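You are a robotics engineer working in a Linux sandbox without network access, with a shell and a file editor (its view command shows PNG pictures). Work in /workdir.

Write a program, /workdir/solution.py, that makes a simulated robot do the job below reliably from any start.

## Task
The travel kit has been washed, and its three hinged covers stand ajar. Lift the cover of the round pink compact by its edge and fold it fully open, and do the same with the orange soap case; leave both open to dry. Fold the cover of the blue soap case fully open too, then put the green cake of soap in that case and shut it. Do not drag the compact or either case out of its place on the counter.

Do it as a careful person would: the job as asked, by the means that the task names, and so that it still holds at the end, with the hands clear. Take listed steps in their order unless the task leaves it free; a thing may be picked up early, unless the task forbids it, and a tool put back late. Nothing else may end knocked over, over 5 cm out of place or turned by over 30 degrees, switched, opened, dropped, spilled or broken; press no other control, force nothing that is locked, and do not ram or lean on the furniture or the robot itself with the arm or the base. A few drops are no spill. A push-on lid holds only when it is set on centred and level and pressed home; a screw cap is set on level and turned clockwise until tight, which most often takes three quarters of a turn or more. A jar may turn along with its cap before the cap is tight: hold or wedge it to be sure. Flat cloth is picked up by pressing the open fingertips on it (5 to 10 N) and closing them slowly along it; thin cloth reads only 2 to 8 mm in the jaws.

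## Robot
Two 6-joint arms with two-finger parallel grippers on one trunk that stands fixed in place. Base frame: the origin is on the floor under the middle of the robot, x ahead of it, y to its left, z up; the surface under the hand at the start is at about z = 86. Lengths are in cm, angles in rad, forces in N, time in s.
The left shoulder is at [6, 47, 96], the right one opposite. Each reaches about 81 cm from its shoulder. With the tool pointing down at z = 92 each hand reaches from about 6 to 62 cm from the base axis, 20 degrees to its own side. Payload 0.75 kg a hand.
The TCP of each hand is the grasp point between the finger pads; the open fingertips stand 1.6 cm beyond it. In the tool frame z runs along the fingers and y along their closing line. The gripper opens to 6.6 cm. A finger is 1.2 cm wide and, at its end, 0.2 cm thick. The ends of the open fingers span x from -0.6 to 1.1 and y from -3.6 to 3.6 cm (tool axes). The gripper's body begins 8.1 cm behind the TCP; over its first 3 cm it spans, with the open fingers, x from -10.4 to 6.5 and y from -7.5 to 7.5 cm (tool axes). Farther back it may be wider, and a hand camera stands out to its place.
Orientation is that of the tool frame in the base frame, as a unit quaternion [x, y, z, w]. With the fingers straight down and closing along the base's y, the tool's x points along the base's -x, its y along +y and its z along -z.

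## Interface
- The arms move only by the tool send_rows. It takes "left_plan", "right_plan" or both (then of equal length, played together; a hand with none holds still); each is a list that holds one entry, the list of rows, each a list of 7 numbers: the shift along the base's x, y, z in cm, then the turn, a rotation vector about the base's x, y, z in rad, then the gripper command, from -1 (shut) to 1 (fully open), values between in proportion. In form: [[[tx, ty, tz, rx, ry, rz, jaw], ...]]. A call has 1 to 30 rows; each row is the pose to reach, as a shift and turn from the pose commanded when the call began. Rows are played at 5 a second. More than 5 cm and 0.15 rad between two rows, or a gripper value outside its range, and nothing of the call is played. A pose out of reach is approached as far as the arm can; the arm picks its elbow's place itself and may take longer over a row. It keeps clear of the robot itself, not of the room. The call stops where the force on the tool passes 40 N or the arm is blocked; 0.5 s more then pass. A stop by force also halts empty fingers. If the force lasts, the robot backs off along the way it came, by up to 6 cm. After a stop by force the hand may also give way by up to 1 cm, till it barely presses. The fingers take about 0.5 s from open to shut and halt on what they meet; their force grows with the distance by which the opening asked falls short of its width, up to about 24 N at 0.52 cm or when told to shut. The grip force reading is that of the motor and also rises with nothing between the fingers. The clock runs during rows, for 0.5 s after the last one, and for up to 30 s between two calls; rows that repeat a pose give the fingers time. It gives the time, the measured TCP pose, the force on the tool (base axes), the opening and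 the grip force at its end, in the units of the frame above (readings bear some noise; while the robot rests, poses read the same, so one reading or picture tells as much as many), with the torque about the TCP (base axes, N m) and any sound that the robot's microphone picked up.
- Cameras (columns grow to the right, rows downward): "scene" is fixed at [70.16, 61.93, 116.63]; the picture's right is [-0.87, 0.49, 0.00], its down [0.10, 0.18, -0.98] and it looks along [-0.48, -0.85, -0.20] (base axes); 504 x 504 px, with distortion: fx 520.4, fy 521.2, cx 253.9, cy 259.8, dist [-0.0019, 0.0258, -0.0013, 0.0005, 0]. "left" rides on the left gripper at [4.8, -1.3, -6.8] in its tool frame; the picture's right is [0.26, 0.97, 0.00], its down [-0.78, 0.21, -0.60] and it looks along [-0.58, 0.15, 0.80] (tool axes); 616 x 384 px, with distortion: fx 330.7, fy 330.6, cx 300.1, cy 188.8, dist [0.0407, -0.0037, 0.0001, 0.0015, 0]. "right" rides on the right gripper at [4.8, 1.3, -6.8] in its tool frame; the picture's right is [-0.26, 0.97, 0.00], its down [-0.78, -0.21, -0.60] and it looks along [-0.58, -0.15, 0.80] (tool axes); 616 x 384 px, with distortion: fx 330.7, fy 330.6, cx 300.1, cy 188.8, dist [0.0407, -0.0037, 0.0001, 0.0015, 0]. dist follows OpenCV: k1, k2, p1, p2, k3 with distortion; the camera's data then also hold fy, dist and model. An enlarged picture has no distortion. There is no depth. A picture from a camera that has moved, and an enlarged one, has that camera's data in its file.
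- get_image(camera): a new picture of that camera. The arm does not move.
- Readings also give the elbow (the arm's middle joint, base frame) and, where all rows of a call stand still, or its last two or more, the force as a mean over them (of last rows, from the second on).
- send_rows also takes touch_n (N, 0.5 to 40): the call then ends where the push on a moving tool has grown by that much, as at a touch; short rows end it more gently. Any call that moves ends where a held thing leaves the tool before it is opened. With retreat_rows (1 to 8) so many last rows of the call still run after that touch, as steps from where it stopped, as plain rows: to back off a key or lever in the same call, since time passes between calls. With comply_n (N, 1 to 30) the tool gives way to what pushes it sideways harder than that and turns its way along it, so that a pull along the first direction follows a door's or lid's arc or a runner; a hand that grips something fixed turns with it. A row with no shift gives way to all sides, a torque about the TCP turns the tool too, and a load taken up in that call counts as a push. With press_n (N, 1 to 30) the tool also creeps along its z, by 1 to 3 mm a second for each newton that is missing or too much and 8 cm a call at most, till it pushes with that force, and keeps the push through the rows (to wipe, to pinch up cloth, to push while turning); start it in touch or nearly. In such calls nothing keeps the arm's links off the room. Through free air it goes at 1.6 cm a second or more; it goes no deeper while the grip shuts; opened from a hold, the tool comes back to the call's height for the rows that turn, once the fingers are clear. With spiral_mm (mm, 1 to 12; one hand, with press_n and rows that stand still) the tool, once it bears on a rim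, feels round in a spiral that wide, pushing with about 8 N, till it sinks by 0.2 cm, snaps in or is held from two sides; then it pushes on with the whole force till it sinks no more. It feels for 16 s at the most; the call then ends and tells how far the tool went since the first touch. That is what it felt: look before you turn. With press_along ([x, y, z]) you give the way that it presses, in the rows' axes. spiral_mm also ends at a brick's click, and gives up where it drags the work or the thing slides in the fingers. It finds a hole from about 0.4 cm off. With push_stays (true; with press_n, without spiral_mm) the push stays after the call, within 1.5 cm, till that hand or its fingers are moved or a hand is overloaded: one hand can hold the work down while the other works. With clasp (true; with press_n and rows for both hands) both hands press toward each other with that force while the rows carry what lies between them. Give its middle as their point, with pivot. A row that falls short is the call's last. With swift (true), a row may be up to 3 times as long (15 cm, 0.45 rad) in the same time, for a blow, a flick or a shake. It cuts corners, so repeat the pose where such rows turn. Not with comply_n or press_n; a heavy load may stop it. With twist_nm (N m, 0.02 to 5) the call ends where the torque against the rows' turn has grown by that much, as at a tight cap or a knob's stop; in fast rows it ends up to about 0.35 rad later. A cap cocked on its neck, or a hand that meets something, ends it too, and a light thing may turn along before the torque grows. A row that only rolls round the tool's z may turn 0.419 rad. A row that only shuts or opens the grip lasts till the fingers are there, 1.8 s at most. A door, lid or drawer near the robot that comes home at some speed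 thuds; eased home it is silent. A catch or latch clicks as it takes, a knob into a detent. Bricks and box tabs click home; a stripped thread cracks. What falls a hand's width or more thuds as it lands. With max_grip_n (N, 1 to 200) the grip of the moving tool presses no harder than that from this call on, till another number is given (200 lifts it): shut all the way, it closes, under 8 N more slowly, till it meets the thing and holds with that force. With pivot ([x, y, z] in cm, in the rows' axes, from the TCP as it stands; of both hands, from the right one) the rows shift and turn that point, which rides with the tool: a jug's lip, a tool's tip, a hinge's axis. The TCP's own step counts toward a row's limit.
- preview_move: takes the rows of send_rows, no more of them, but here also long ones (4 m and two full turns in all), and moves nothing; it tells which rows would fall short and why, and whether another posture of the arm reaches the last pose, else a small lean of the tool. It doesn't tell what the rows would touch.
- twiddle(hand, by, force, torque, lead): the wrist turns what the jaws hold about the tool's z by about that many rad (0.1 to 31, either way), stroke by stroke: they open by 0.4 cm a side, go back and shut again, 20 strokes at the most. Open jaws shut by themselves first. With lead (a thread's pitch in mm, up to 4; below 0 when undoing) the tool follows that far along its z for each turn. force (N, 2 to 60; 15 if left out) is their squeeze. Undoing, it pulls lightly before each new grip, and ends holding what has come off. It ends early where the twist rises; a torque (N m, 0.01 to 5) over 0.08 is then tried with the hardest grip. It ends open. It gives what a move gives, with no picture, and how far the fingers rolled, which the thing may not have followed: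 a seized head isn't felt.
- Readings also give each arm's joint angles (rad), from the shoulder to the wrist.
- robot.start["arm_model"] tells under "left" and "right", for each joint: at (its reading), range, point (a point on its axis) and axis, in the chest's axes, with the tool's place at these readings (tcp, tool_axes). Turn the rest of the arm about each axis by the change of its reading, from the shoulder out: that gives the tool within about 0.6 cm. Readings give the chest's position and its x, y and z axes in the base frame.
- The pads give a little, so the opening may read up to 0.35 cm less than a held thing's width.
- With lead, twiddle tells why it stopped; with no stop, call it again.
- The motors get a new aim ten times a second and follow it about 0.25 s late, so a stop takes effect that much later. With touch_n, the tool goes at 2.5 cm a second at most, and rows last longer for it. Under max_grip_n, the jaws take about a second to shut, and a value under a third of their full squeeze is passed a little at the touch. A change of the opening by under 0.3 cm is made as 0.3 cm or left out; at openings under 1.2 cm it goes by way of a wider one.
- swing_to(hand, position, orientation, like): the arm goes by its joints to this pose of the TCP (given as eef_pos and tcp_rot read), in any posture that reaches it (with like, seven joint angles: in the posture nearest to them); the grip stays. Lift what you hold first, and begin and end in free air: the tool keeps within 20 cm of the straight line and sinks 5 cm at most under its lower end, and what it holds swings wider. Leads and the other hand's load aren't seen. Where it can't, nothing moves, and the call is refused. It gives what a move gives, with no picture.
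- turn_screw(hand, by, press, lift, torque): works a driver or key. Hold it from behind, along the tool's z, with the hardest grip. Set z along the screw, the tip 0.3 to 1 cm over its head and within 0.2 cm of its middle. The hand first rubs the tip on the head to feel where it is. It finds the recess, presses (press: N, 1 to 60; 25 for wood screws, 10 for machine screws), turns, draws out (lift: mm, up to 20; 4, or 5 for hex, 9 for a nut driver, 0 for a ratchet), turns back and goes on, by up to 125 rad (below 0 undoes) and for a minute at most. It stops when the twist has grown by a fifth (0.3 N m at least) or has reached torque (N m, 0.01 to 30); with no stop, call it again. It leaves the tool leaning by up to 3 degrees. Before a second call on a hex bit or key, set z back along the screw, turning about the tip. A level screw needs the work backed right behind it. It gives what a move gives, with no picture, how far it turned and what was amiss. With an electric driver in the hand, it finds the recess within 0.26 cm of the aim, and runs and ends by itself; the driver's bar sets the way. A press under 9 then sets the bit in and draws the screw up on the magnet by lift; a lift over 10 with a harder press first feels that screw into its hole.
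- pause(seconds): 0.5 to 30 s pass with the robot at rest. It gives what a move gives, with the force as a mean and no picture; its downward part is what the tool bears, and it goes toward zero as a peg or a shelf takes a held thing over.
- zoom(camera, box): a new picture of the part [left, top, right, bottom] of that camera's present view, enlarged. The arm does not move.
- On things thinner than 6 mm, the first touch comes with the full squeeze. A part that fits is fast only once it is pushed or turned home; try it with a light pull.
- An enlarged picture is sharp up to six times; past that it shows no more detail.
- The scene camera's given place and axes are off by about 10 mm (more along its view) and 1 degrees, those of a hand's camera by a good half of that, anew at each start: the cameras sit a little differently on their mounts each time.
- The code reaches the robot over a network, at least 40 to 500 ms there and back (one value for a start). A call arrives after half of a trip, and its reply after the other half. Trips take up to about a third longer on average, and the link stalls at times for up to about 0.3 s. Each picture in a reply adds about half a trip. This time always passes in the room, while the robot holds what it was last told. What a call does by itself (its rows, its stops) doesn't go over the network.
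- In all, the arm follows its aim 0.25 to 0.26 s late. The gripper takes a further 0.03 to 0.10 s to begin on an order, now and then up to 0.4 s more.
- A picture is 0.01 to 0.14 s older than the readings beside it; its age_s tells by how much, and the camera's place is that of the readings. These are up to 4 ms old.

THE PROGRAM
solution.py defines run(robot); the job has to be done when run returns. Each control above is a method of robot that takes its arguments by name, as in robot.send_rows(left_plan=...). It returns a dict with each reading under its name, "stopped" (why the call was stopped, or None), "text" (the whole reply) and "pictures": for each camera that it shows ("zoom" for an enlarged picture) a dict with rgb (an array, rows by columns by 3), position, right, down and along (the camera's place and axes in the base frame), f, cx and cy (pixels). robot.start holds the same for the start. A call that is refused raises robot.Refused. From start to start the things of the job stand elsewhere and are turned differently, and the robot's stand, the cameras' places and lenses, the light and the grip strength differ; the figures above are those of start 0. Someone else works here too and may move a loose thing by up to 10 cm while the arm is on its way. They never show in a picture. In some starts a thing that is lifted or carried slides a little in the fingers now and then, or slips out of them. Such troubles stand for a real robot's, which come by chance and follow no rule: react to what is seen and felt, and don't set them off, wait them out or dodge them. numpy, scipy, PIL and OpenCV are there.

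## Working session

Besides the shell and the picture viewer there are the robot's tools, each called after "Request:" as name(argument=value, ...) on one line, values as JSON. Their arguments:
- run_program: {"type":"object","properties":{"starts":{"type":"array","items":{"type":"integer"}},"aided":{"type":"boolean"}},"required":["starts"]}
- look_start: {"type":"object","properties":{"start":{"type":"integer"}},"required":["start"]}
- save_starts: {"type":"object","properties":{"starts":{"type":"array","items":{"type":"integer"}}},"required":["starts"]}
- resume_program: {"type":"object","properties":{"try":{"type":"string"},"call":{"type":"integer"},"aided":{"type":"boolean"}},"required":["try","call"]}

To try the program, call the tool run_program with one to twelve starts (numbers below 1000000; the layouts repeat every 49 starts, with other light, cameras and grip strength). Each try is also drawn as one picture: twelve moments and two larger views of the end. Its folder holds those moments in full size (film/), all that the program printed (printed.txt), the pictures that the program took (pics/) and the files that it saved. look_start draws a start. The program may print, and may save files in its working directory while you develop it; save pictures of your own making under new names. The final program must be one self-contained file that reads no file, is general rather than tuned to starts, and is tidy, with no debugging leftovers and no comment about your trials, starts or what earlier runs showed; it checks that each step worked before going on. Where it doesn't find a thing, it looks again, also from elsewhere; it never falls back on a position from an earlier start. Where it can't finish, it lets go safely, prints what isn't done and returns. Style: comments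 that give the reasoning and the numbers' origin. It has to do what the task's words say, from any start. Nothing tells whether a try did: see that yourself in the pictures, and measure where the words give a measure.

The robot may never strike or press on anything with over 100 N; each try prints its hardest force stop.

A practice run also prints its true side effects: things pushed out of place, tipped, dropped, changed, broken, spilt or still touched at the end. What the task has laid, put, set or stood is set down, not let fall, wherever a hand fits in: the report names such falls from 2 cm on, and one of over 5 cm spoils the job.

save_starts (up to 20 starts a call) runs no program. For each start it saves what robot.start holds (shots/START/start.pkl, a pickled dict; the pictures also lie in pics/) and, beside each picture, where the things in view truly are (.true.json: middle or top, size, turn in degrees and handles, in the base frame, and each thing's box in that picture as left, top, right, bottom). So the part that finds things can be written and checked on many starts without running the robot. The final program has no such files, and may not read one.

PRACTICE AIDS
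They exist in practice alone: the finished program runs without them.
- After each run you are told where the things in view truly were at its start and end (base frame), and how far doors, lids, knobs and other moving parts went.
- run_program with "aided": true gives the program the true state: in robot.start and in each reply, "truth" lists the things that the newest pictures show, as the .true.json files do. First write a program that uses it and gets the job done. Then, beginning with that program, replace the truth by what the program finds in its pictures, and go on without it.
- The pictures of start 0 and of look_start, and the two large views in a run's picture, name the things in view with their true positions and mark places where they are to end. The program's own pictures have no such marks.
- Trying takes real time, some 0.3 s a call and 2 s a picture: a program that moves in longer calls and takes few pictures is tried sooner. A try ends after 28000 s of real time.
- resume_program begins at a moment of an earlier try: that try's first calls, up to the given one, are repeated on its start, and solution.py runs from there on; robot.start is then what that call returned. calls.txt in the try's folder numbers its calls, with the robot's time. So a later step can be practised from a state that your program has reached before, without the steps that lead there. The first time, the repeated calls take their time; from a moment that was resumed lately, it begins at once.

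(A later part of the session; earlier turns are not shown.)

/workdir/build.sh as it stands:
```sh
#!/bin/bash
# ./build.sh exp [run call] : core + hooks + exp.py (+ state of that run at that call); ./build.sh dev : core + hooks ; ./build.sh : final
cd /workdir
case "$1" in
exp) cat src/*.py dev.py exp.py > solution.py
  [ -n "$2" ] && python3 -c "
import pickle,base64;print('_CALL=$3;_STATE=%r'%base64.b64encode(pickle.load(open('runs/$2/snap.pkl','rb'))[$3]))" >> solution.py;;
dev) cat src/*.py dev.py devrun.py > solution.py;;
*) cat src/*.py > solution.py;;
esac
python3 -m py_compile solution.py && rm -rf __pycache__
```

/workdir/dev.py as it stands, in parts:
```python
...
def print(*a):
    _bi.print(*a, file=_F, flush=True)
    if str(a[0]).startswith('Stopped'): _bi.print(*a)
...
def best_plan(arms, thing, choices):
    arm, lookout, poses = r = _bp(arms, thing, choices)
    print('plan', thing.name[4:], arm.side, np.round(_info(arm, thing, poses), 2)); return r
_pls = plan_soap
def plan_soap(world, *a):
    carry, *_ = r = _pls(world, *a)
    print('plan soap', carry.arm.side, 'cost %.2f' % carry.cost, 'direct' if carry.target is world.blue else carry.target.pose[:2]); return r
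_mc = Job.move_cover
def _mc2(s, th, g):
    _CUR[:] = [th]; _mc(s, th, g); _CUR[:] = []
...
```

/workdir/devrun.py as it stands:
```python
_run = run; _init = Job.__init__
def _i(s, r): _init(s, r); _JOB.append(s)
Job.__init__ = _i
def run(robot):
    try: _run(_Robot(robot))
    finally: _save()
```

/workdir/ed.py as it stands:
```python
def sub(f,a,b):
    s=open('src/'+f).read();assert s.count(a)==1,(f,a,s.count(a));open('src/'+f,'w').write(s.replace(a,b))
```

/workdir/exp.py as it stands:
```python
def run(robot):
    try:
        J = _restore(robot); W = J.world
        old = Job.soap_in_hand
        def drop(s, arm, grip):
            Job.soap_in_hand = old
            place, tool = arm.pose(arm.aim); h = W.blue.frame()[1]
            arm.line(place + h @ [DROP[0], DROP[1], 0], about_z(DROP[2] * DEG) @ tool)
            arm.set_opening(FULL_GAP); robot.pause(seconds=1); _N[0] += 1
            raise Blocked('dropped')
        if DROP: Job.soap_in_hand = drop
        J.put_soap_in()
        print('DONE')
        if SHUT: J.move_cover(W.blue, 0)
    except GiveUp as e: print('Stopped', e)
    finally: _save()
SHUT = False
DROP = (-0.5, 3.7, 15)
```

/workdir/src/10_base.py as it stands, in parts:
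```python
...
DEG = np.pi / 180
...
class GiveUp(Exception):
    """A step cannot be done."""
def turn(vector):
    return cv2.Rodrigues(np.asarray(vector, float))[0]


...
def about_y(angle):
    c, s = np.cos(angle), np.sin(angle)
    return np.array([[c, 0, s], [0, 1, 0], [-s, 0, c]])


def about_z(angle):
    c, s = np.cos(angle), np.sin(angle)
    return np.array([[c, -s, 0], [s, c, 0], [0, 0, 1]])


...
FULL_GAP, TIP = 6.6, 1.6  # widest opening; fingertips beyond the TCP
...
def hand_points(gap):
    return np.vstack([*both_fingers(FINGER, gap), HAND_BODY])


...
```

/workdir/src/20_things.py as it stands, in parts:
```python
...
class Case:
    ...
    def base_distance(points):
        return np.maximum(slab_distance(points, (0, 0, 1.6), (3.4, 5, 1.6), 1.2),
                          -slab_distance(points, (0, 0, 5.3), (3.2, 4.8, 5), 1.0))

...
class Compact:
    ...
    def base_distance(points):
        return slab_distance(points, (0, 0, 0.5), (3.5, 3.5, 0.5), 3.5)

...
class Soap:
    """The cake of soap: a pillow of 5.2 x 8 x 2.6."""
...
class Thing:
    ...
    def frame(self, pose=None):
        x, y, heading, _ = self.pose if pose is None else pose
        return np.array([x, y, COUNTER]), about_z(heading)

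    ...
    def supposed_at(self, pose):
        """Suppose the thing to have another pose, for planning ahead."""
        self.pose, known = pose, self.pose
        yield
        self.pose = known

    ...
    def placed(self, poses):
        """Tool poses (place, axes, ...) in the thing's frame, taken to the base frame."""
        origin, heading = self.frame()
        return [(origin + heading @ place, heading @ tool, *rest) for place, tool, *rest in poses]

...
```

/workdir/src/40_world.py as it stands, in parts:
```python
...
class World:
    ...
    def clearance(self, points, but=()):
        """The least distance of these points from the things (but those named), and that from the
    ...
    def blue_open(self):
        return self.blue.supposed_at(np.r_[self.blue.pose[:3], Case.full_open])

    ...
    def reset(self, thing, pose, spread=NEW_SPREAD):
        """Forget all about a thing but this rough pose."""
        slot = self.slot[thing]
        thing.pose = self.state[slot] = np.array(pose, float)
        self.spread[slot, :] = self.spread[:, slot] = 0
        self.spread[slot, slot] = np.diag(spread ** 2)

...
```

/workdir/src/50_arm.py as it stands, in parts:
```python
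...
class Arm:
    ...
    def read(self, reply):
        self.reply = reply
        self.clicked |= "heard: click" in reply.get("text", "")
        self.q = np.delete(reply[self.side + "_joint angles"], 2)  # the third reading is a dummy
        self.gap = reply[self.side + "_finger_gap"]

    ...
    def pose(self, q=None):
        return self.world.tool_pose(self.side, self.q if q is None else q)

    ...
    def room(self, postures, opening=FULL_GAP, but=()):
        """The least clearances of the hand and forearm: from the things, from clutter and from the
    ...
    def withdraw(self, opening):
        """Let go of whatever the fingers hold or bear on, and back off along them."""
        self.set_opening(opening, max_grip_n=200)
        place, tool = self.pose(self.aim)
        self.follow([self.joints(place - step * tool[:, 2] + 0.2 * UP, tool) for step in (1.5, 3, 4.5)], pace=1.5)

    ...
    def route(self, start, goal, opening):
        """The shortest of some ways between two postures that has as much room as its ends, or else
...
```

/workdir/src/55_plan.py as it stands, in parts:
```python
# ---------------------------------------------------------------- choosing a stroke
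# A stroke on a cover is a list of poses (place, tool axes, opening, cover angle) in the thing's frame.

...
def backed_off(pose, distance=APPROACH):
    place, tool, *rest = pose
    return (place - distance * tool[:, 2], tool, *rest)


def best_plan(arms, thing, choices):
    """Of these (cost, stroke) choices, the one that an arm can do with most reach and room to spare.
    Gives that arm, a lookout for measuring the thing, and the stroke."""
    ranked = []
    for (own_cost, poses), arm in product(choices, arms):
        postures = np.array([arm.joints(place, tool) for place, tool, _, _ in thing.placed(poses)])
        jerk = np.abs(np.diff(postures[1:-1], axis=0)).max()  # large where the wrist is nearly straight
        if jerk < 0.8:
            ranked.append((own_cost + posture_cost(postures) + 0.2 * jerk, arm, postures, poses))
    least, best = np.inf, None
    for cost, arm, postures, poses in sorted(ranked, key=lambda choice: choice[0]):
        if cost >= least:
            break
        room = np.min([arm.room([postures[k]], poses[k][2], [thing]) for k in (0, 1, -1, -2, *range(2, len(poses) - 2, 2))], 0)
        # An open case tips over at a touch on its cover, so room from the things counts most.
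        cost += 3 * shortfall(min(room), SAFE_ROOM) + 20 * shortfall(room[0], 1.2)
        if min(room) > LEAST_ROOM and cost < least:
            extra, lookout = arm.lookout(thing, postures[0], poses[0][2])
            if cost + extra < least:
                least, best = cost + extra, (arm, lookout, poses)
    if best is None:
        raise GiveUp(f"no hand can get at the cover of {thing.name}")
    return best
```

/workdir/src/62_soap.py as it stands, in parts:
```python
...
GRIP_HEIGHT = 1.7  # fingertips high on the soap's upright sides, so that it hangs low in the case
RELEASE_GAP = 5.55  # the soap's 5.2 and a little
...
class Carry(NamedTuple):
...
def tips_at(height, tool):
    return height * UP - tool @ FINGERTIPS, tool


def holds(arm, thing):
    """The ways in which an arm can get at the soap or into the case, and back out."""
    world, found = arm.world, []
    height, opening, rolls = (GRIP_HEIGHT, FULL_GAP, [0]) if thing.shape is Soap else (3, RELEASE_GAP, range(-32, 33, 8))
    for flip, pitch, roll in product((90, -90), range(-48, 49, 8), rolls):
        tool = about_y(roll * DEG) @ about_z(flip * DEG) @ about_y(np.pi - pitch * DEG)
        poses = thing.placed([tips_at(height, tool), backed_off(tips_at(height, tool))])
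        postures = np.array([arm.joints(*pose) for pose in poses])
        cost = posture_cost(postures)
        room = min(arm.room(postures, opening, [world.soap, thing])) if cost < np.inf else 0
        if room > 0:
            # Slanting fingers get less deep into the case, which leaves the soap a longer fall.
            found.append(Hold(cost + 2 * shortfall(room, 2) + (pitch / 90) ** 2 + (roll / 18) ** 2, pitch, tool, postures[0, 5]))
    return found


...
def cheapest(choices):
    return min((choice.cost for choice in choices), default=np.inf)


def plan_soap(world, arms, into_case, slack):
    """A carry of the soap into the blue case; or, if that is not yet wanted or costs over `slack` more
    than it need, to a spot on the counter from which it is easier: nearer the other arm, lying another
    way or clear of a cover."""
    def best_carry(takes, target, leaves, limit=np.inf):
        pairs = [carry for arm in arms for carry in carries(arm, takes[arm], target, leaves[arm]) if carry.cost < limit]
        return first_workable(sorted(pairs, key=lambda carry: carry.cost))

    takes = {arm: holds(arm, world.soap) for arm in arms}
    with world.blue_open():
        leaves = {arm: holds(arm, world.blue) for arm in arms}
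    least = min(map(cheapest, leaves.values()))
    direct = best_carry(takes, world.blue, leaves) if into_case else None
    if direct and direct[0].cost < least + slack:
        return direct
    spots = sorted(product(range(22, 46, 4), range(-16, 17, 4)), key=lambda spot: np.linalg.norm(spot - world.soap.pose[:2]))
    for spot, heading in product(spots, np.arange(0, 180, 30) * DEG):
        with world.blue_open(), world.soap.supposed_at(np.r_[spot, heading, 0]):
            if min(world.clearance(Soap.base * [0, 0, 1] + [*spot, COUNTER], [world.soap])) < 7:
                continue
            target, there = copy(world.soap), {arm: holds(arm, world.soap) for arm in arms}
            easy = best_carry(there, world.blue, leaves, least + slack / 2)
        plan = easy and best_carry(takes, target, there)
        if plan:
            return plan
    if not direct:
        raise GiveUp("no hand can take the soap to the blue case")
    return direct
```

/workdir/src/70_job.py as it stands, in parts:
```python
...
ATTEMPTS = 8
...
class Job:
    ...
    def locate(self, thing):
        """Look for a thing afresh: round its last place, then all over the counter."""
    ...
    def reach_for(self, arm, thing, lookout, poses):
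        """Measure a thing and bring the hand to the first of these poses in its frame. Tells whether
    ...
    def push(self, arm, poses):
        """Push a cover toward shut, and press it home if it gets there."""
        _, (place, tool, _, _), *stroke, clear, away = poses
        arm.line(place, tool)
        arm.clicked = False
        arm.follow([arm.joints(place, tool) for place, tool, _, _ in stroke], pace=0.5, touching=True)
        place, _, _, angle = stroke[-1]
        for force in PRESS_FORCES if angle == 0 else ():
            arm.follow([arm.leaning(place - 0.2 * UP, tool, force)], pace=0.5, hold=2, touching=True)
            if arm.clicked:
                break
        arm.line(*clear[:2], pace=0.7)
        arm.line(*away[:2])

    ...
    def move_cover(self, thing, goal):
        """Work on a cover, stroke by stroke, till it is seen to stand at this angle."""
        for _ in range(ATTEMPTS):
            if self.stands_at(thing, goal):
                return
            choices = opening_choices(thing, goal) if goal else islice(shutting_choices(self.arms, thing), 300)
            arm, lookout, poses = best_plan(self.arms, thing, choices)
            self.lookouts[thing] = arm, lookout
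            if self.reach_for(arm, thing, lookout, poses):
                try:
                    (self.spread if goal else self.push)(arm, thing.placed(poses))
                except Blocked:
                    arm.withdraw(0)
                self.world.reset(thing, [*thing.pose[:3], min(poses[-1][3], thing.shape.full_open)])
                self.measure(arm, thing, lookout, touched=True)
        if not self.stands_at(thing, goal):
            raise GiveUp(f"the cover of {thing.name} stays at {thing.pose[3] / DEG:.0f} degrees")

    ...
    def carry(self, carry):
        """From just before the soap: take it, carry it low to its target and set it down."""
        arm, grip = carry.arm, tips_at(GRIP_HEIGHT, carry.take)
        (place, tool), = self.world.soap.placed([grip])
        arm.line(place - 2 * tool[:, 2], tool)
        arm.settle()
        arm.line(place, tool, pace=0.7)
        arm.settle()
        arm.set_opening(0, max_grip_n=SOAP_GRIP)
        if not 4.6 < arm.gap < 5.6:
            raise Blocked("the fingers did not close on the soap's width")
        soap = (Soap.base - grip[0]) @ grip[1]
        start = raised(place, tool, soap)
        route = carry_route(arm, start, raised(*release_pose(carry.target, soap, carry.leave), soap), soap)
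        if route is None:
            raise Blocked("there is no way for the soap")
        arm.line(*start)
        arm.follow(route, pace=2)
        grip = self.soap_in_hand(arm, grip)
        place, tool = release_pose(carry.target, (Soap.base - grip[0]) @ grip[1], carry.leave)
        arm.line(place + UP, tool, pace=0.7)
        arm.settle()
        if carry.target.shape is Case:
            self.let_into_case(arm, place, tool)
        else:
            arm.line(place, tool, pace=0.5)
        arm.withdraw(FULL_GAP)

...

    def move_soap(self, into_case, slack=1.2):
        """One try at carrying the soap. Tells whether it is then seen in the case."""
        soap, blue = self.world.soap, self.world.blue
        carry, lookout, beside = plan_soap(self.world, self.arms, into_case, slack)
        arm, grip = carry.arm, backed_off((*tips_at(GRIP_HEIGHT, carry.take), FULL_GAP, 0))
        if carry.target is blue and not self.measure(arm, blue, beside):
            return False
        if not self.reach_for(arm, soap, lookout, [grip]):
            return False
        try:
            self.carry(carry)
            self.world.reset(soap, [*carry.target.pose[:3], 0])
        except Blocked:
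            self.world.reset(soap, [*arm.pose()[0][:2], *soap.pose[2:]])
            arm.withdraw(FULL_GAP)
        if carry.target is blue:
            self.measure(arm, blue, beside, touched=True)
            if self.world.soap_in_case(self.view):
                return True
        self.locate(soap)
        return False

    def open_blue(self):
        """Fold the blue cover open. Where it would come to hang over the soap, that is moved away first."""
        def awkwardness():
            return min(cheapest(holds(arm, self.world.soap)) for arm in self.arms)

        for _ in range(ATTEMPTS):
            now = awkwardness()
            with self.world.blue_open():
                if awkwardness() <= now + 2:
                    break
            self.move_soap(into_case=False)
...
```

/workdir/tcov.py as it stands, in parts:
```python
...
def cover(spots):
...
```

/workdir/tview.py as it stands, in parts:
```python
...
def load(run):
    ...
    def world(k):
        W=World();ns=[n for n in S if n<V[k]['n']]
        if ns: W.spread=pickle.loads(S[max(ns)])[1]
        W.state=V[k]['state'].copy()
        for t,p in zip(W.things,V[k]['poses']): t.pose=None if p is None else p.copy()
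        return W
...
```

```bash
cd /workdir && grep -h " gap [45]\.[0-9]/0.0" runs/03[1278]_*/dev.log | grep " g1[2-9] " | awk '{for(i=1;i<=NF;i++) if($i=="gap") print $(i+1)}' | sort | uniq -c; python3 - <<'E'
from ed import sub
sub('62_soap.py','''    height, opening, rolls = (GRIP_HEIGHT, FULL_GAP, [0]) if thing.shape is Soap else (3, RELEASE_GAP, range(-32, 33, 8))
''','''    # On the soap, the fingers need room all the way as they shut, or they would take a wall with it.
    height, openings, rolls = ((GRIP_HEIGHT, (FULL_GAP, 5.9, 5.2), [0]) if thing.shape is Soap
                               else (3, [RELEASE_GAP], range(-32, 33, 8)))
''')
sub('62_soap.py','''        room = min(arm.room(postures, opening, [world.soap, thing])) if cost < np.inf else 0
        if room > 0:
''','''        room = np.min([arm.room(postures, opening, [world.soap, thing]) for opening in openings]) if cost < np.inf else 0
        if room > 0.3:
''')
sub('62_soap.py','''    way or clear of a cover."""''','''    way or clear of a cover. Gives None if no hand can take the soap."""''')
sub('62_soap.py','''    spots = sorted(''','''    if not any(takes.values()):
        return None
    spots = sorted(''')
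sub('62_soap.py','''    if not direct:
        raise GiveUp("no hand can take the soap to the blue case")
    return direct
''','''    return direct


def awkwardness(arms, soap):
    return min(cheapest(holds(arm, soap)) for arm in arms)


def shoving_choices(arms, soap):
    """Pushes that slide the soap along its length to where it can be taken, with their cost. The
    fingertips stand 2 cm apart, so that its round end cannot slip off them."""
    world, (origin, heading) = arms[0].world, soap.frame()
    for way, distance in product((1, -1), (4, 7, 10)):
        shifts = np.outer(np.arange(distance + 1), [0, way, 0])
        rooms = [min(world.clearance((Soap.base + shift) @ heading.T + origin, [soap])) for shift in shifts]
        rub = min(rooms[0], 0.5) - min(rooms)  # how far the soap would push what it slides along
        with soap.supposed_at(soap.pose + np.r_[heading[:2] @ shifts[-1], 0, 0]):
            cost = awkwardness(arms, soap) + 5 * max(rub, 0) + 0.05 * distance
        if rub > 0.5 or cost == np.inf:
            continue
        for flip, pitch, roll in product((0, np.pi), range(-16, 49, 16), range(-30, 31, 15)):
            tool = about_y(roll * DEG) @ about_z(way * 90 * DEG) @ about_y(np.pi - pitch * DEG) @ about_z(flip)
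            place, _ = tips_at(1.0, tool)
            while Soap.base_distance(hand_points(2.0) @ tool.T + place).min() < 0:
                place = place - 0.2 * shifts[1]
            first, last = [(place + shift - shifts[1], tool, 2.0, None) for shift in shifts[[0, -1]]]
            if Soap.base_distance(hand_points(2.0) @ tool.T + backed_off(first)[0]).min() > 0.8:
                stroke = [(place + shift, tool, 2.0, None) for shift in shifts]
                yield cost + (roll / 40) ** 2, [backed_off(first), first, *stroke, last, backed_off(last)]
''')
sub('55_plan.py','no hand can get at the cover of {thing.name}','no hand can get at {thing.name}')
sub('55_plan.py',"# A stroke on a cover is a list of poses (place, tool axes, opening, cover angle) in the thing's frame.","# A stroke is a list of poses (place, tool axes, opening, cover angle) in a thing's frame. The first and\n# the last are clear of the thing.")
sub('70_job.py','''        if not 4.6 < arm.gap < 5.6:
''','''        if not 4.6 < arm.gap < 5.3:  # the soap alone reads 5.1; with a case's wall it reads 5.4
''')
sub('70_job.py','''        """Push a cover toward shut, and press it home if it gets there."""''','''        """Push the soap along, or a cover toward shut. A cover that gets there is pressed home."""''')
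sub('70_job.py','''    def move_soap(self, into_case, slack=1.2):
        """One try at carrying the soap. Tells whether it is then seen in the case."""
        soap, blue = self.world.soap, self.world.blue
        carry, lookout, beside = plan_soap(self.world, self.arms, into_case, slack)
''','''    def shove_soap(self):
        """Slide the soap out of a place where the fingers do not get round it."""
        soap = self.world.soap
        arm, lookout, poses = best_plan(self.arms, soap, shoving_choices(self.arms, soap))
        if self.reach_for(arm, soap, lookout, poses):
            try:
                self.push(arm, soap.placed(poses))
            except Blocked:
                arm.withdraw(0)
            self.world.reset(soap, [*arm.pose()[0][:2], *soap.pose[2:]])
            self.locate(soap)

    def move_soap(self, into_case, slack=1.2):
        """One try at carrying the soap. Tells whether it is then seen in the case."""
        soap, blue = self.world.soap, self.world.blue
        plan = plan_soap(self.world, self.arms, into_case, slack)
        if plan is None:
            self.shove_soap()
            return False
        carry, lookout, beside = plan
''')
sub('70_job.py','''        def awkwardness():
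            return min(cheapest(holds(arm, self.world.soap)) for arm in self.arms)

        for _ in range(ATTEMPTS):
            now = awkwardness()
            with self.world.blue_open():
                if awkwardness() <= now + 2:
''','''        for _ in range(ATTEMPTS):
            now = awkwardness(self.arms, self.world.soap)
            with self.world.blue_open():
                if awkwardness(self.arms, self.world.soap) <= now + 2:
''')
s=open('dev.py').read()
s=s.replace("    carry, *_ = r = _pls(world, *a)\n","    r = _pls(world, *a)\n    if r is None: print('no hold'); return r\n    carry = r[0]\n")
open('dev.py','w').write(s)
E
cat tsoap.py
```

```text
     16 5.0/0.0
    166 5.1/0.0
import pickle,sys,time,glob
exec(''.join(open(f).read() for f in sorted(glob.glob('src/*.py'))))
np.set_printoptions(precision=2,suppress=True,linewidth=200)
L=pickle.load(open('layouts.pkl','rb'))
class R: start=pickle.load(open('shots/0/start.pkl','rb'))
def pr(t): return 'p%.0f r%.0f'%(np.arcsin(-t[2,0]/np.hypot(t[2,0],t[2,2]))/DEG,np.arcsin(abs(t[2,1]))/DEG)
for s in [int(a) for a in sys.argv[1:]]:
    J=Job(R);W=J.world;o=L[s];t=time.time();line='%d'%s
    for k,a in(('compact',125),('orange',130),('blue',130),('soap',0)): W.reset(getattr(W,k),[*o[k][:2],(o[k][2]+90)*DEG,a*DEG])
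    try:
      for _ in range(3):
        early=min(cheapest(holds(a,W.soap)) for a in J.arms)>=2.5;W.blue.pose[3]=(30 if early else 130)*DEG;line+=' EARLY'*int(early)
        c,lk=plan_soap(W,J.arms,not early,1.2);W.blue.pose[3]=130*DEG;g=tips_at(GRIP_HEIGHT,c.take);soap=(Soap.base-g[0])@g[1];p,T=release_pose(c.target,soap,c.leave);z=(soap@T.T+p)[:,2]
        line+=' | %s c%.1f %s > %s h%.1f'%(c.arm.side[0],c.cost,pr(c.take),pr(c.leave),(z.min()+z.max())/2-86)
        if c.target is W.blue: break
        line+=' via %.0f %.0f'%tuple(c.target.pose[:2]);W.reset(W.soap,c.target.pose)
    except GiveUp as e: line+=' FAIL'
    print(line,'%.0fs'%(time.time()-t),flush=True)
```

```bash
cd /workdir && sed -i 's/c,lk=plan_soap/c,lk,_=plan_soap/' tsoap.py && (timeout 500 python3 tsoap.py $(seq 0 2 48) > /tmp/p0.txt 2>&1 &) ; timeout 500 python3 tsoap.py $(seq 1 2 47) > /tmp/p1.txt 2>&1; sleep 15; cat /tmp/p0.txt /tmp/p1.txt | sort -n | awk '/via|FAIL|EARLY|Error| c[2-9]\./{print; next} {n++} END{print n" plain"}'; sed -i 's/^DROP = .*/DROP = None/; s/^SHUT = .*/SHUT = True/' exp.py && ./build.sh exp 038_start184 128
```

```text
0 | r c2.3 p-24 r0 > p-24 r24 h4.0 1s
7 | r c0.0 p8 r0 > p8 r0 h1.3 via 38 -12 | l c1.2 p48 r0 > p40 r8 h3.2 2s
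17 EARLY | l c0.2 p24 r0 > p24 r0 h1.3 via 26 8 | l c0.3 p24 r0 > p16 r0 h2.7 5s
26 | r c0.0 p8 r0 > p8 r0 h1.3 via 38 -12 | l c1.3 p48 r0 > p48 r8 h3.4 4s
28 | r c8.1 p40 r0 > p32 r0 h1.6 via 38 0 | l c1.0 p40 r0 > p40 r8 h3.2 7s
29 | r c0.0 p8 r0 > p8 r0 h1.3 via 38 -8 | l c2.4 p32 r0 > p16 r16 h3.4 9s
45 | r c2.1 p24 r0 > p24 r24 h3.9 1s
48 | r c0.3 p-24 r0 > p-24 r0 h1.3 via 42 -4 | l c3.0 p24 r0 > p8 r24 h3.8 9s
41 plain
```

Request:
resume_program(try="038_start184", call=128, aided=true)

```text
start 184: the program ran to its end; ended at 425 s after 60 calls; force stops 0; side effects: none; picture: runs/043_start184/film.png
truly, at the start (base frame, cm): compact lid middle [34.4, -20.0, 90.0], turned to 50.0 degrees (shut 0.0, open 125.0); soap case lid middle [36.6, 0.4, 91.5], turned to 29.8 degrees (shut 0.0, open 130.0); soap case lid middle [23.6, 13.0, 91.5], turned to 29.8 degrees (shut 0.0, open 130.0); cake of soap middle [24.2, -10.8, 87.3], turned -6.0 degrees; soap case middle [37.2, 0.1, 87.6], turned 62.0 degrees; powder compact middle [32.9, -20.0, 86.5], turned -90.0 degrees; soap case middle [22.9, 13.0, 87.6], turned -90.0 degrees; dosing cup middle [52.8, -29.0, 89.0], turned 0.0 degrees; measuring jug middle [42.7, -45.0, 93.2], turned -60.0 degrees; press stud middle [51.6, 21.5, 86.7], turned -96.0 degrees; press stud middle [51.5, 24.2, 86.7], turned -100.0 degrees; press stud middle [54.1, 21.6, 86.7], turned -91.0 degrees; press stud middle [51.8, 26.8, 86.7], turned -88.0 degrees; stud tray middle [53.9, 23.0, 86.7], turned -90.0 degrees; press stud middle [54.1, 24.4, 86.7], turned -100.0 degrees; press stud middle [54.2, 26.9, 86.7], turned -99.0 degrees
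truly, at the end (base frame, cm): compact lid middle [38.6, -19.9, 89.8], turned to 125.0 degrees (shut 0.0, open 125.0); soap case lid middle [37.1, 0.1, 89.8], turned to -0.0 degrees (shut 0.0, open 130.0); soap case lid middle [29.1, 13.0, 91.6], turned to 130.0 degrees (shut 0.0, open 130.0); cake of soap middle [37.0, 0.1, 87.7], turned -120.0 degrees; soap case middle [37.1, 0.1, 87.6], turned 60.0 degrees; soap case middle [23.1, 12.8, 87.6], turned -88.0 degrees; measuring jug middle [42.7, -45.0, 93.2], turned -60.0 degrees; powder compact middle [32.8, -20.0, 86.5], turned -90.0 degrees; folded glasses middle [39.8, -67.0, 88.1], turned -85.0 degrees
truly, parts that move: compact lid turns from 0 (shut) to 125 (open) degrees: 50 at the start, 50 to 125 on the way, 125 at the end; soap case lid turns from 0 (shut) to 130 (open) degrees: 29.8 at the start, 29.8 to 29.8 on the way, 29.8 at the end; soap case lid turns from 0 (shut) to 130 (open) degrees: 29.8 at the start, 29.8 to 29.8 on the way, 29.8 at the end; soap case lid turns from 0 (shut) to 130 (open) degrees: 130 at the start, -0 to 130 on the way, -0 at the end; soap case lid turns from 0 (shut) to 130 (open) degrees: 130 at the start, 130 to 130 on the way, 130 at the end; soap case lid turns from 0 (shut) to 130 (open) degrees: 129.6 at the start, 2.8 to 129.6 on the way, 2.8 at the end; hand wheel turns from 0 (shut) to 360 (open) degrees: 0 at the start, 0 to 0 on the way, 0 at the end; peg jaw turns from 0 (shut) to 22 (open) degrees: -0 at the start, -0 to -0 on the way, -0 at the end
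```

```bash
cd /workdir && cat > brief.sh <<'E'
#!/bin/bash
sed -n "/$2/,\$p" runs/$1/dev.log | grep -v "entry\| view " | awk '{l=$0; if ($0 ~ /^#/) {sub(/.* g[0-9]+ /,"",l); if (l==last) next; last=l} print}' | cut -c1-130 | head -${3:-30}
E
chmod +x brief.sh; ./brief.sh 043_start184 "soap in case False" 24
```

```text
(no output)
```

```bash
cd /workdir && python3 sm.py 043; sed -i 's/        J.put_soap_in()/        if LOC: J.locate(W.soap)\n        J.put_soap_in()/; s/^SHUT = .*/SHUT = False; LOC = True/' exp.py && ./build.sh exp 038_start184 145
```

```text
043_start184 3 plans
   #129 soap r 0.10 direct a130>130 d0.0 y0 soap@[-0.1, 0.0, 87.7, -180.0, 0.0] <soap in case True>
   #159 blue r -1 0 6.6 51 a130>58 d0.0 y0 ez0
   #172 blue l -1 0 0 57 a58>-0 d0.0 y0 ez14
```

Request:
resume_program(try="038_start184", call=145, aided=true)

```text
start 184: the program ran to its end; ended at 463 s after 74 calls; force stops 0; side effects: none; picture: runs/044_start184/film.png
truly, at the start (base frame, cm): compact lid middle [34.4, -20.0, 90.0], turned to 50.0 degrees (shut 0.0, open 125.0); soap case lid middle [36.6, 0.4, 91.5], turned to 29.8 degrees (shut 0.0, open 130.0); soap case lid middle [23.6, 13.0, 91.5], turned to 29.8 degrees (shut 0.0, open 130.0); cake of soap middle [24.2, -10.8, 87.3], turned -6.0 degrees; soap case middle [37.2, 0.1, 87.6], turned 62.0 degrees; powder compact middle [32.9, -20.0, 86.5], turned -90.0 degrees; soap case middle [22.9, 13.0, 87.6], turned -90.0 degrees; dosing cup middle [52.8, -29.0, 89.0], turned 0.0 degrees; measuring jug middle [42.7, -45.0, 93.2], turned -60.0 degrees; press stud middle [51.6, 21.5, 86.7], turned -96.0 degrees; press stud middle [51.5, 24.2, 86.7], turned -100.0 degrees; press stud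 middle [54.1, 21.6, 86.7], turned -91.0 degrees; press stud middle [51.8, 26.8, 86.7], turned -88.0 degrees; stud tray middle [53.9, 23.0, 86.7], turned -90.0 degrees; press stud middle [54.1, 24.4, 86.7], turned -100.0 degrees; press stud middle [54.2, 26.9, 86.7], turned -99.0 degrees
truly, at the end (base frame, cm): compact lid middle [38.6, -19.9, 89.8], turned to 125.0 degrees (shut 0.0, open 125.0); soap case lid middle [31.0, 4.5, 91.7], turned to 127.9 degrees (shut 0.0, open 130.0); soap case lid middle [29.0, 13.1, 91.6], turned to 130.0 degrees (shut 0.0, open 130.0); cake of soap middle [35.6, 0.8, 87.7], turned -131.0 degrees; soap case middle [35.6, 0.6, 87.6], turned 49.0 degrees; soap case middle [23.0, 12.9, 87.6], turned -87.0 degrees; measuring jug middle [42.7, -45.0, 93.2], turned -60.0 degrees; powder compact middle [32.8, -20.0, 86.5], turned -90.0 degrees; folded glasses middle [39.8, -67.0, 88.1], turned -85.0 degrees
truly, parts that move: compact lid turns from 0 (shut) to 125 (open) degrees: 50 at the start, 50 to 125 on the way, 125 at the end; soap case lid turns from 0 (shut) to 130 (open) degrees: 29.8 at the start, 29.8 to 29.8 on the way, 29.8 at the end; soap case lid turns from 0 (shut) to 130 (open) degrees: 29.8 at the start, 29.8 to 29.8 on the way, 29.8 at the end; soap case lid turns from 0 (shut) to 130 (open) degrees: 130 at the start, 130 to 130 on the way, 130 at the end; soap case lid turns from 0 (shut) to 130 (open) degrees: 130 at the start, 130 to 130 on the way, 130 at the end; soap case lid turns from 0 (shut) to 130 (open) degrees: 128.9 at the start, 128.7 to 128.9 on the way, 128.7 at the end; soap case lid turns from 0 (shut) to 130 (open) degrees: 130 at the start, 130 to 130 on the way, 130 at the end; press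 ram slides from 0 (shut) to 38 (open) mm: 0 at the start, 0 to 0 on the way, 0 at the end
```

```bash
cd /workdir && ./brief.sh 044_start184 "no hold" 24; ./build.sh exp 041_start191 146
```

```text
no hold
plan soap right [-1.    0.    2.   21.8   0.91  0.07  1.1  11.06]
#153 e[ 0  0 -3] gap 6.6/6.6 F[-16 -11  -4] g0 41 -3.2 87.3 -116 0 0 | 35.7 0.6 87.6 49 0 128.9 |
#160 e[ 0 -1 -1] gap 2.0/2.0 F[-16 -17  -2] g0 44.8 2.8 87.3 -124 0 0 | 35.7 0.6 87.6 49 0 128.7 |
plan soap left cost 2.73 [42. 12.]
#183 e[-1  0  1] gap 5.1/0.0 F[ -5   3 -10] g13 44.7 3 91 -124 0 0 | 35.6 0.6 87.6 50 0 128.4 |
#184 e[ 0  0 -2] gap 5.1/0.0 F[16 -8 -4] g12 42.7 12.5 90.9 -91 1 0 | 35.6 0.6 87.6 50 0 128.4 |
 #185 in hand 60 q 0.58 seen 0.63 [ 0.33 -0.15  0.41] [ 1.04 -0.89  0.23]
#186 e[ 0  0 -1] gap 5.1/0.0 F[ 3 -2  6] g13 42.8 12.5 88.2 -90 1 0 | 35.6 0.6 87.6 50 0 128.4 |
#187 e[ 0  0 -1] gap 5.1/0.0 F[ 4 -2  7] g12 42.9 12.5 87.3 -90 0 0 | 35.6 0.6 87.6 50 0 128.4 |
plan soap left cost 0.24 direct
#207 e[-2  0  0] gap 5.1/0.0 F[ -2   1 -11] g13 42.7 12.5 91.5 -90 0 0 | 35.6 0.6 87.6 50 0 128.4 |
#208 e[ 1  2 -2] gap 5.1/0.0 F[-18  20  -5] g12 35.5 0.8 91.3 -130 0 0 | 35.6 0.6 87.6 50 0 128.4 |
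 #209 in hand 67 q 0.93 seen 0.65 [0.11 0.08 0.13] [ 0.06 -0.44  0.54]
#210 e[-1  0 -1] gap 5.1/0.0 F[ 4 -5  6] g13 35.6 0.7 89.7 -131 1 0 | 35.6 0.6 87.6 50 0 128.4 |
#211 e[ 0  1 -2] gap 5.1/0.0 F[0 0 4] g13 35.6 0.8 88.6 -131 1 0 | 35.6 0.6 87.6 50 0 128.4 |
#214 e[1 1 2] gap 5.2/5.1 F[-3  3 -9] g0 35.6 0.8 87.7 -131 0 0 | 35.6 0.6 87.6 49 0 127.9 |
soap in case True
DONE
```

Request:
resume_program(try="041_start191", call=146, aided=true)

```text
start 191: the program ran to its end; ended at 415 s after 54 calls; force stops 0; side effects: none; picture: runs/045_start191/film.png
truly, at the start (base frame, cm): compact lid middle [37.3, -20.0, 90.0], turned to 50.0 degrees (shut 0.0, open 125.0); soap case lid middle [46.9, 0.3, 91.5], turned to 29.8 degrees (shut 0.0, open 130.0); soap case lid middle [26.5, 13.0, 91.5], turned to 29.8 degrees (shut 0.0, open 130.0); cake of soap middle [26.8, -5.3, 87.3], turned -16.0 degrees; soap case middle [46.4, 0.8, 87.6], turned -138.0 degrees; soap case middle [25.8, 13.0, 87.6], turned -90.0 degrees; powder compact middle [35.8, -20.0, 86.5], turned -90.0 degrees; measuring jug middle [45.7, -45.0, 93.2], turned -60.0 degrees; dosing cup middle [55.7, -29.0, 89.0], turned 0.0 degrees; press stud middle [51.6, 21.5, 86.7], turned -96.0 degrees; press stud middle [51.5, 24.2, 86.7], turned -100.0 degrees; press stud middle [54.1, 21.6, 86.7], turned -91.0 degrees; stud tray middle [53.9, 23.0, 86.7], turned -90.0 degrees; press stud middle [51.8, 26.8, 86.7], turned -88.0 degrees; press stud middle [54.1, 24.4, 86.7], turned -100.0 degrees; press stud middle [54.2, 26.9, 86.7], turned -99.0 degrees
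truly, at the end (base frame, cm): compact lid middle [41.6, -19.9, 89.8], turned to 125.0 degrees (shut 0.0, open 125.0); soap case lid middle [51.5, -5.0, 91.6], turned to 130.0 degrees (shut 0.0, open 130.0); soap case lid middle [31.9, 13.0, 91.6], turned to 130.0 degrees (shut 0.0, open 130.0); cake of soap middle [47.3, -0.8, 87.7], turned 40.0 degrees; soap case middle [47.3, -0.7, 87.6], turned -136.0 degrees; powder compact middle [35.8, -19.9, 86.5], turned -90.0 degrees; soap case middle [25.9, 13.0, 87.6], turned -90.0 degrees; dosing cup middle [55.7, -29.0, 89.0], turned 0.0 degrees; press stud middle [51.6, 21.5, 86.7], turned -96.0 degrees; press stud middle [54.1, 21.6, 86.7], turned -91.0 degrees; stud tray middle [53.9, 23.0, 86.7], turned -90.0 degrees; press stud middle [51.5, 24.2, 86.7], turned -100.0 degrees; press stud middle [54.1, 24.4, 86.7], turned -100.0 degrees; thread spool middle [50.9, 44.0, 88.6], turned 0.0 degrees; press stud middle [51.8, 26.8, 86.7], turned -88.0 degrees; press stud middle [54.2, 26.9, 86.7], turned -99.0 degrees
truly, parts that move: compact lid turns from 0 (shut) to 125 (open) degrees: 50 at the start, 50 to 125 on the way, 125 at the end; soap case lid turns from 0 (shut) to 130 (open) degrees: 29.8 at the start, 29.8 to 29.8 on the way, 29.8 at the end; soap case lid turns from 0 (shut) to 130 (open) degrees: 29.8 at the start, 29.8 to 29.8 on the way, 29.8 at the end; soap case lid turns from 0 (shut) to 130 (open) degrees: 130 at the start, 130 to 130 on the way, 130 at the end; soap case lid turns from 0 (shut) to 130 (open) degrees: 130 at the start, 130 to 130 on the way, 130 at the end; peg jaw turns from 0 (shut) to 22 (open) degrees: -0 at the start, -0 to -0 on the way, -0 at the end; peg jaw turns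 from 0 (shut) to 22 (open) degrees: -0 at the start, -0 to -0 on the way, -0 at the end; soap case lid turns from 0 (shut) to 130 (open) degrees: 130 at the start, 130 to 130 on the way, 130 at the end
```

```bash
cd /workdir && ./brief.sh 045_start191 "no hold\|plan" 24
```

```text
no hold
plan soap left [-1.    0.    2.   42.74  1.08  0.02  1.22  7.51]
#154 e[ 2 -1  1] gap 6.6/6.6 F[11  1  8] g0 43.4 4.1 87.3 39 0 0 | 47.2 -0.5 87.6 -138 0 130 |
#163 e[1 0 3] gap 2.0/2.0 F[ 17 -11  -4] g1 38.9 -0.5 87.3 43 0 0 | 47.3 -0.7 87.6 -137 0 130 |
plan soap right cost 1.14 direct
#185 e[ 1 -3 -3] gap 5.1/0.0 F[  0   0 -10] g13 38.8 -0.8 91.2 43 1 0 | 47.4 -0.8 87.6 -136 0 130 |
#186 e[-2 -1 -4] gap 5.1/0.0 F[-16 -18  -3] g13 46.9 -0.8 91.2 42 1 0 | 47.4 -0.8 87.6 -136 0 130 |
 #187 in hand 61 q 0.68 seen 0.78 [ 0.04  0.01 -0.24] [0.89 1.65 0.95]
#188 e[ 0 -1  0] gap 5.1/0.0 F[3 3 6] g13 47.3 -0.7 89.9 42 1 0 | 47.4 -0.8 87.6 -136 0 130 |
#189 e[ 0 -2 -2] gap 5.1/0.0 F[3 4 6] g13 47.3 -0.8 88.7 41 1 0 | 47.4 -0.8 87.6 -136 0 130 |
#192 e[ 1 -1  0] gap 5.0/5.0 F[-3 -2 -8] g0 47.3 -0.8 87.7 40 0 0 | 47.3 -0.7 87.6 -136 0 130 |
soap in case True
DONE
```

```bash
cd /workdir
for r in 037_start169 037_start170 037_start177 038_start192; do grep "view.*soap" runs/$r/dev.log | sed 's/.*true//' | uniq | head -3 | tr '\n' ' '; echo; done
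cat > tmoved.py <<'E'
"""tmoved.py seed n : is there a way for a soap that was moved by up to 10 cm?"""
import pickle,sys,time,glob
exec(''.join(open(f).read() for f in sorted(glob.glob('src/*.py'))))
np.set_printoptions(precision=1,suppress=True,linewidth=200)
L=pickle.load(open('layouts.pkl','rb'));rng=np.random.default_rng(int(sys.argv[1]))
class R: start=pickle.load(open('shots/0/start.pkl','rb'))
ok=0
for _ in range(int(sys.argv[2])):
    s=rng.integers(49);J=Job(R);W=J.world;o=L[s];t=time.time();line='%d'%s
    for k,a in(('compact',125),('orange',130),('blue',130),('soap',0)): W.reset(getattr(W,k),[*o[k][:2],(o[k][2]+90)*DEG,a*DEG])
    p0=W.soap.pose.copy()
    while 1:
        a=rng.uniform(0,7);W.reset(W.soap,p0+np.r_[rng.uniform(4,10)*np.array([np.cos(a),np.sin(a)]),rng.uniform(-0.5,0.5),0]);og,h=W.soap.frame()
        if W.clearance(Soap.base@h.T+og,[W.soap])[0]>1 and og[0]>21: break
    line+=' %s'%W.soap.pose[:2];plain=True
    try:
      for _ in range(5):
        r=plan_soap(W,J.arms,True,1.2)
        if r is None:
            arm,lk,P=best_plan(J.arms,W.soap,shoving_choices(J.arms,W.soap));d=W.soap.frame()[1]@(P[-3][0]-P[2][0]);W.reset(W.soap,W.soap.pose+np.r_[d[:2],0,0]);line+=' shove %s'%d[:2];plain=False;continue
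        c=r[0];line+=' | %s c%.1f'%(c.arm.side[0],c.cost);plain&=c.cost<5
        if c.target is W.blue: break
        line+=' via %.0f %.0f'%tuple(c.target.pose[:2]);W.reset(W.soap,c.target.pose)
      else: line+=' LOOP';plain=False
    except GiveUp as e: line+=' FAIL';plain=False
    if plain: ok+=1
    else: print(line,'%.0fs'%(time.time()-t),flush=True)
print(ok,'plain')
E
(timeout 520 python3 tmoved.py 1 90 > /tmp/p0.txt 2>&1 &) ; timeout 520 python3 tmoved.py 2 90; sleep 30; cat /tmp/p0.txt
```

```text
 [45.1, 8.5, 87.3, 0.0, 0, 0]  [43.6, 18.2, 87.3, -3.0, 0, 0] 
 [22.2, -6.3, 87.3, -88.0, 0, 0]  [27.0, -14.3, 87.3, -91.0, 0, 0] 
 [25.1, -8.1, 87.3, -103.0, 0, 0]  [25.5, -15.6, 87.3, -106.0, 0, 0] 
 [37.3, -22.3, 87.3, -161.0, 0, 0]  [39.5, -14.1, 87.3, -161.0, 0, 0] 
43 [38.2 13.4] shove [ 1.9 -9.8] | l c1.0 9s
43 [43.8 12.1] FAIL 8s
32 [32.1  2.1] shove [-5.1  4.8] | l c0.1 13s
43 [41.6 14. ] FAIL 8s
9 [29.9 -0.8] shove [-3.3  2.3] | l c0.3 via 22 0 | r c1.3 14s
85 plain
39 [ 30.9 -10.6] shove [2.8 9.6] | l c0.3 via 30 0 | r c0.2 15s
17 [29.4 14.2] shove [  0. -10.] | r c0.5 9s
88 plain
```

```bash
cd /workdir && python3 - <<'E'
from ed import sub
sub('62_soap.py','''slide the soap along its length to where it can be taken, with their cost. The
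    fingertips stand 2 cm apart, so that its round end cannot slip off them."""''','''slide the soap lengthwise or sideways to where it can be taken, with their cost.
    The fingertips stand 2 cm apart, so that it cannot turn off them."""''')
sub('62_soap.py','''    for way, distance in product((1, -1), (4, 7, 10)):
        shifts = np.outer(np.arange(distance + 1), [0, way, 0])
''','''    for way, distance in product(np.arange(4) * np.pi / 2, (4, 7, 10)):
        shifts = np.outer(np.arange(distance + 1), about_z(way)[:, 0])
''')
sub('62_soap.py','about_y(roll * DEG) @ about_z(way * 90 * DEG) @ about_y(np.pi - pitch * DEG) @ about_z(flip)','about_z(way) @ turn([roll * DEG, 0, 0]) @ about_y(np.pi - pitch * DEG) @ about_z(flip)')
E
(timeout 520 python3 tmoved.py 1 90 > /tmp/p0.txt 2>&1 &) ; timeout 520 python3 tmoved.py 2 90; sleep 30; cat /tmp/p0.txt; cat > /tmp/t28.py <<'E'
import pickle,sys,glob
exec(''.join(open(f).read() for f in sorted(glob.glob(sys.argv[1]+'/*.py'))))
L=pickle.load(open('layouts.pkl','rb'))
class R: start=pickle.load(open('shots/0/start.pkl','rb'))
J=Job(R);W=J.world;o=L[28]
for k,a in(('compact',125),('orange',130),('blue',130),('soap',0)): W.reset(getattr(W,k),[*o[k][:2],(o[k][2]+90)*DEG,a*DEG])
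print(o,[[(round(h.cost,1),h.pitch) for h in sorted(holds(a,W.soap),key=lambda h:h.cost)[:3]] for a in J.arms]);c=plan_soap(W,J.arms,True,1.2)[0];print(c.cost,c.target.pose)
E
python3 /tmp/t28.py src; python3 /tmp/t28.py src_bak_1230 | tail -1
```

```text
43 [38.2 13.4] shove [-3.9 -0.7] | l c0.9 16s
43 [43.8 12.1] FAIL 12s
32 [32.1  2.1] shove [-5.1  4.8] | l c0.1 19s
43 [41.6 14. ] FAIL 12s
9 [29.9 -0.8] shove [-3.3  2.3] | l c0.3 via 22 0 | r c1.3 18s
85 plain
39 [ 30.9 -10.6] shove [2.8 9.6] | l c0.3 via 30 0 | r c0.2 22s
17 [29.4 14.2] shove [  0. -10.] | r c0.5 15s
88 plain
{'compact': (50.0, -15.1, -90), 'soap': (40.7, 1.0, -115.0), 'blue': (54.0, 2.6, 93.0), 'orange': (40.0, 17.9, -90.0), 'other': [('stud tray', [58.9, 18.0, 86.7], [12.0, 9.0, 1.4], -90.0), ('tailor chalk', [54.9, 30.9, 86.3], [3.7, 3.5, 0.7], 20.0), ('thread spool', [55.9, 39.0, 88.6], [3.0, 3.0, 5.2], 0.0)]} [[], [(np.float64(0.8), -40), (np.float64(1.1), 40), (np.float64(1.4), 48)]]
8.128964581086528 [38.          0.          1.04719755  0.        ]
2.8130736581301616 [38.          0.          0.52359878  0.        ]
```

```bash
cd /workdir && python3 - <<'E'
from ed import sub
sub('62_soap.py','''        plan = easy and best_carry(takes, target, there)
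''','''        plan = easy and best_carry(takes, target, there, min(map(cheapest, takes.values())) + 2.5 * slack)
''')
E
python3 /tmp/t28.py src | tail -1; (timeout 500 python3 tmoved.py 1 90 > /tmp/p0.txt 2>&1 &) ; timeout 200 python3 tsoap.py 0 7 17 26 28 29 45 48; timeout 330 python3 tmoved.py 2 90; cat /tmp/p0.txt
```

```text
1.3598967317815687 [38.          0.          1.57079633  0.        ]
0 | r c2.3 p-24 r0 > p-24 r24 h4.0 2s
7 | r c0.0 p8 r0 > p8 r0 h1.3 via 38 -12 | l c1.2 p48 r0 > p40 r8 h3.2 3s
17 EARLY | l c0.2 p24 r0 > p24 r0 h1.3 via 26 8 | l c0.3 p24 r0 > p16 r0 h2.7 6s
26 | r c0.0 p8 r0 > p8 r0 h1.3 via 38 -12 | l c1.3 p48 r0 > p48 r8 h3.4 4s
28 | r c1.4 p40 r0 > p40 r0 h1.3 via 38 0 | l c1.1 p32 r0 > p40 r8 h3.2 8s
29 | r c0.0 p8 r0 > p8 r0 h1.3 via 38 -8 | l c2.4 p32 r0 > p16 r16 h3.4 9s
45 | r c2.1 p24 r0 > p24 r24 h3.9 1s
48 | r c0.3 p-24 r0 > p-24 r0 h1.3 via 42 -4 | l c3.0 p24 r0 > p8 r24 h3.8 10s
43 [38.2 13.4] shove [-3.9 -0.7] | l c0.9 16s
43 [43.8 12.1] FAIL 12s
32 [32.1  2.1] shove [-5.1  4.8] | l c0.1 18s
43 [41.6 14. ] FAIL 10s
9 [29.9 -0.8] shove [-3.3  2.3] | l c0.3 via 22 0 | r c1.3 18s
85 plain
39 [ 30.9 -10.6] shove [2.8 9.6] | l c0.3 via 30 0 | r c0.2 21s
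17 [29.4 14.2] shove [  0. -10.] | r c0.5 15s
88 plain
```

```bash
cd /workdir
./build.sh dev && grep -c "" solution.py
```

```text
1843
```

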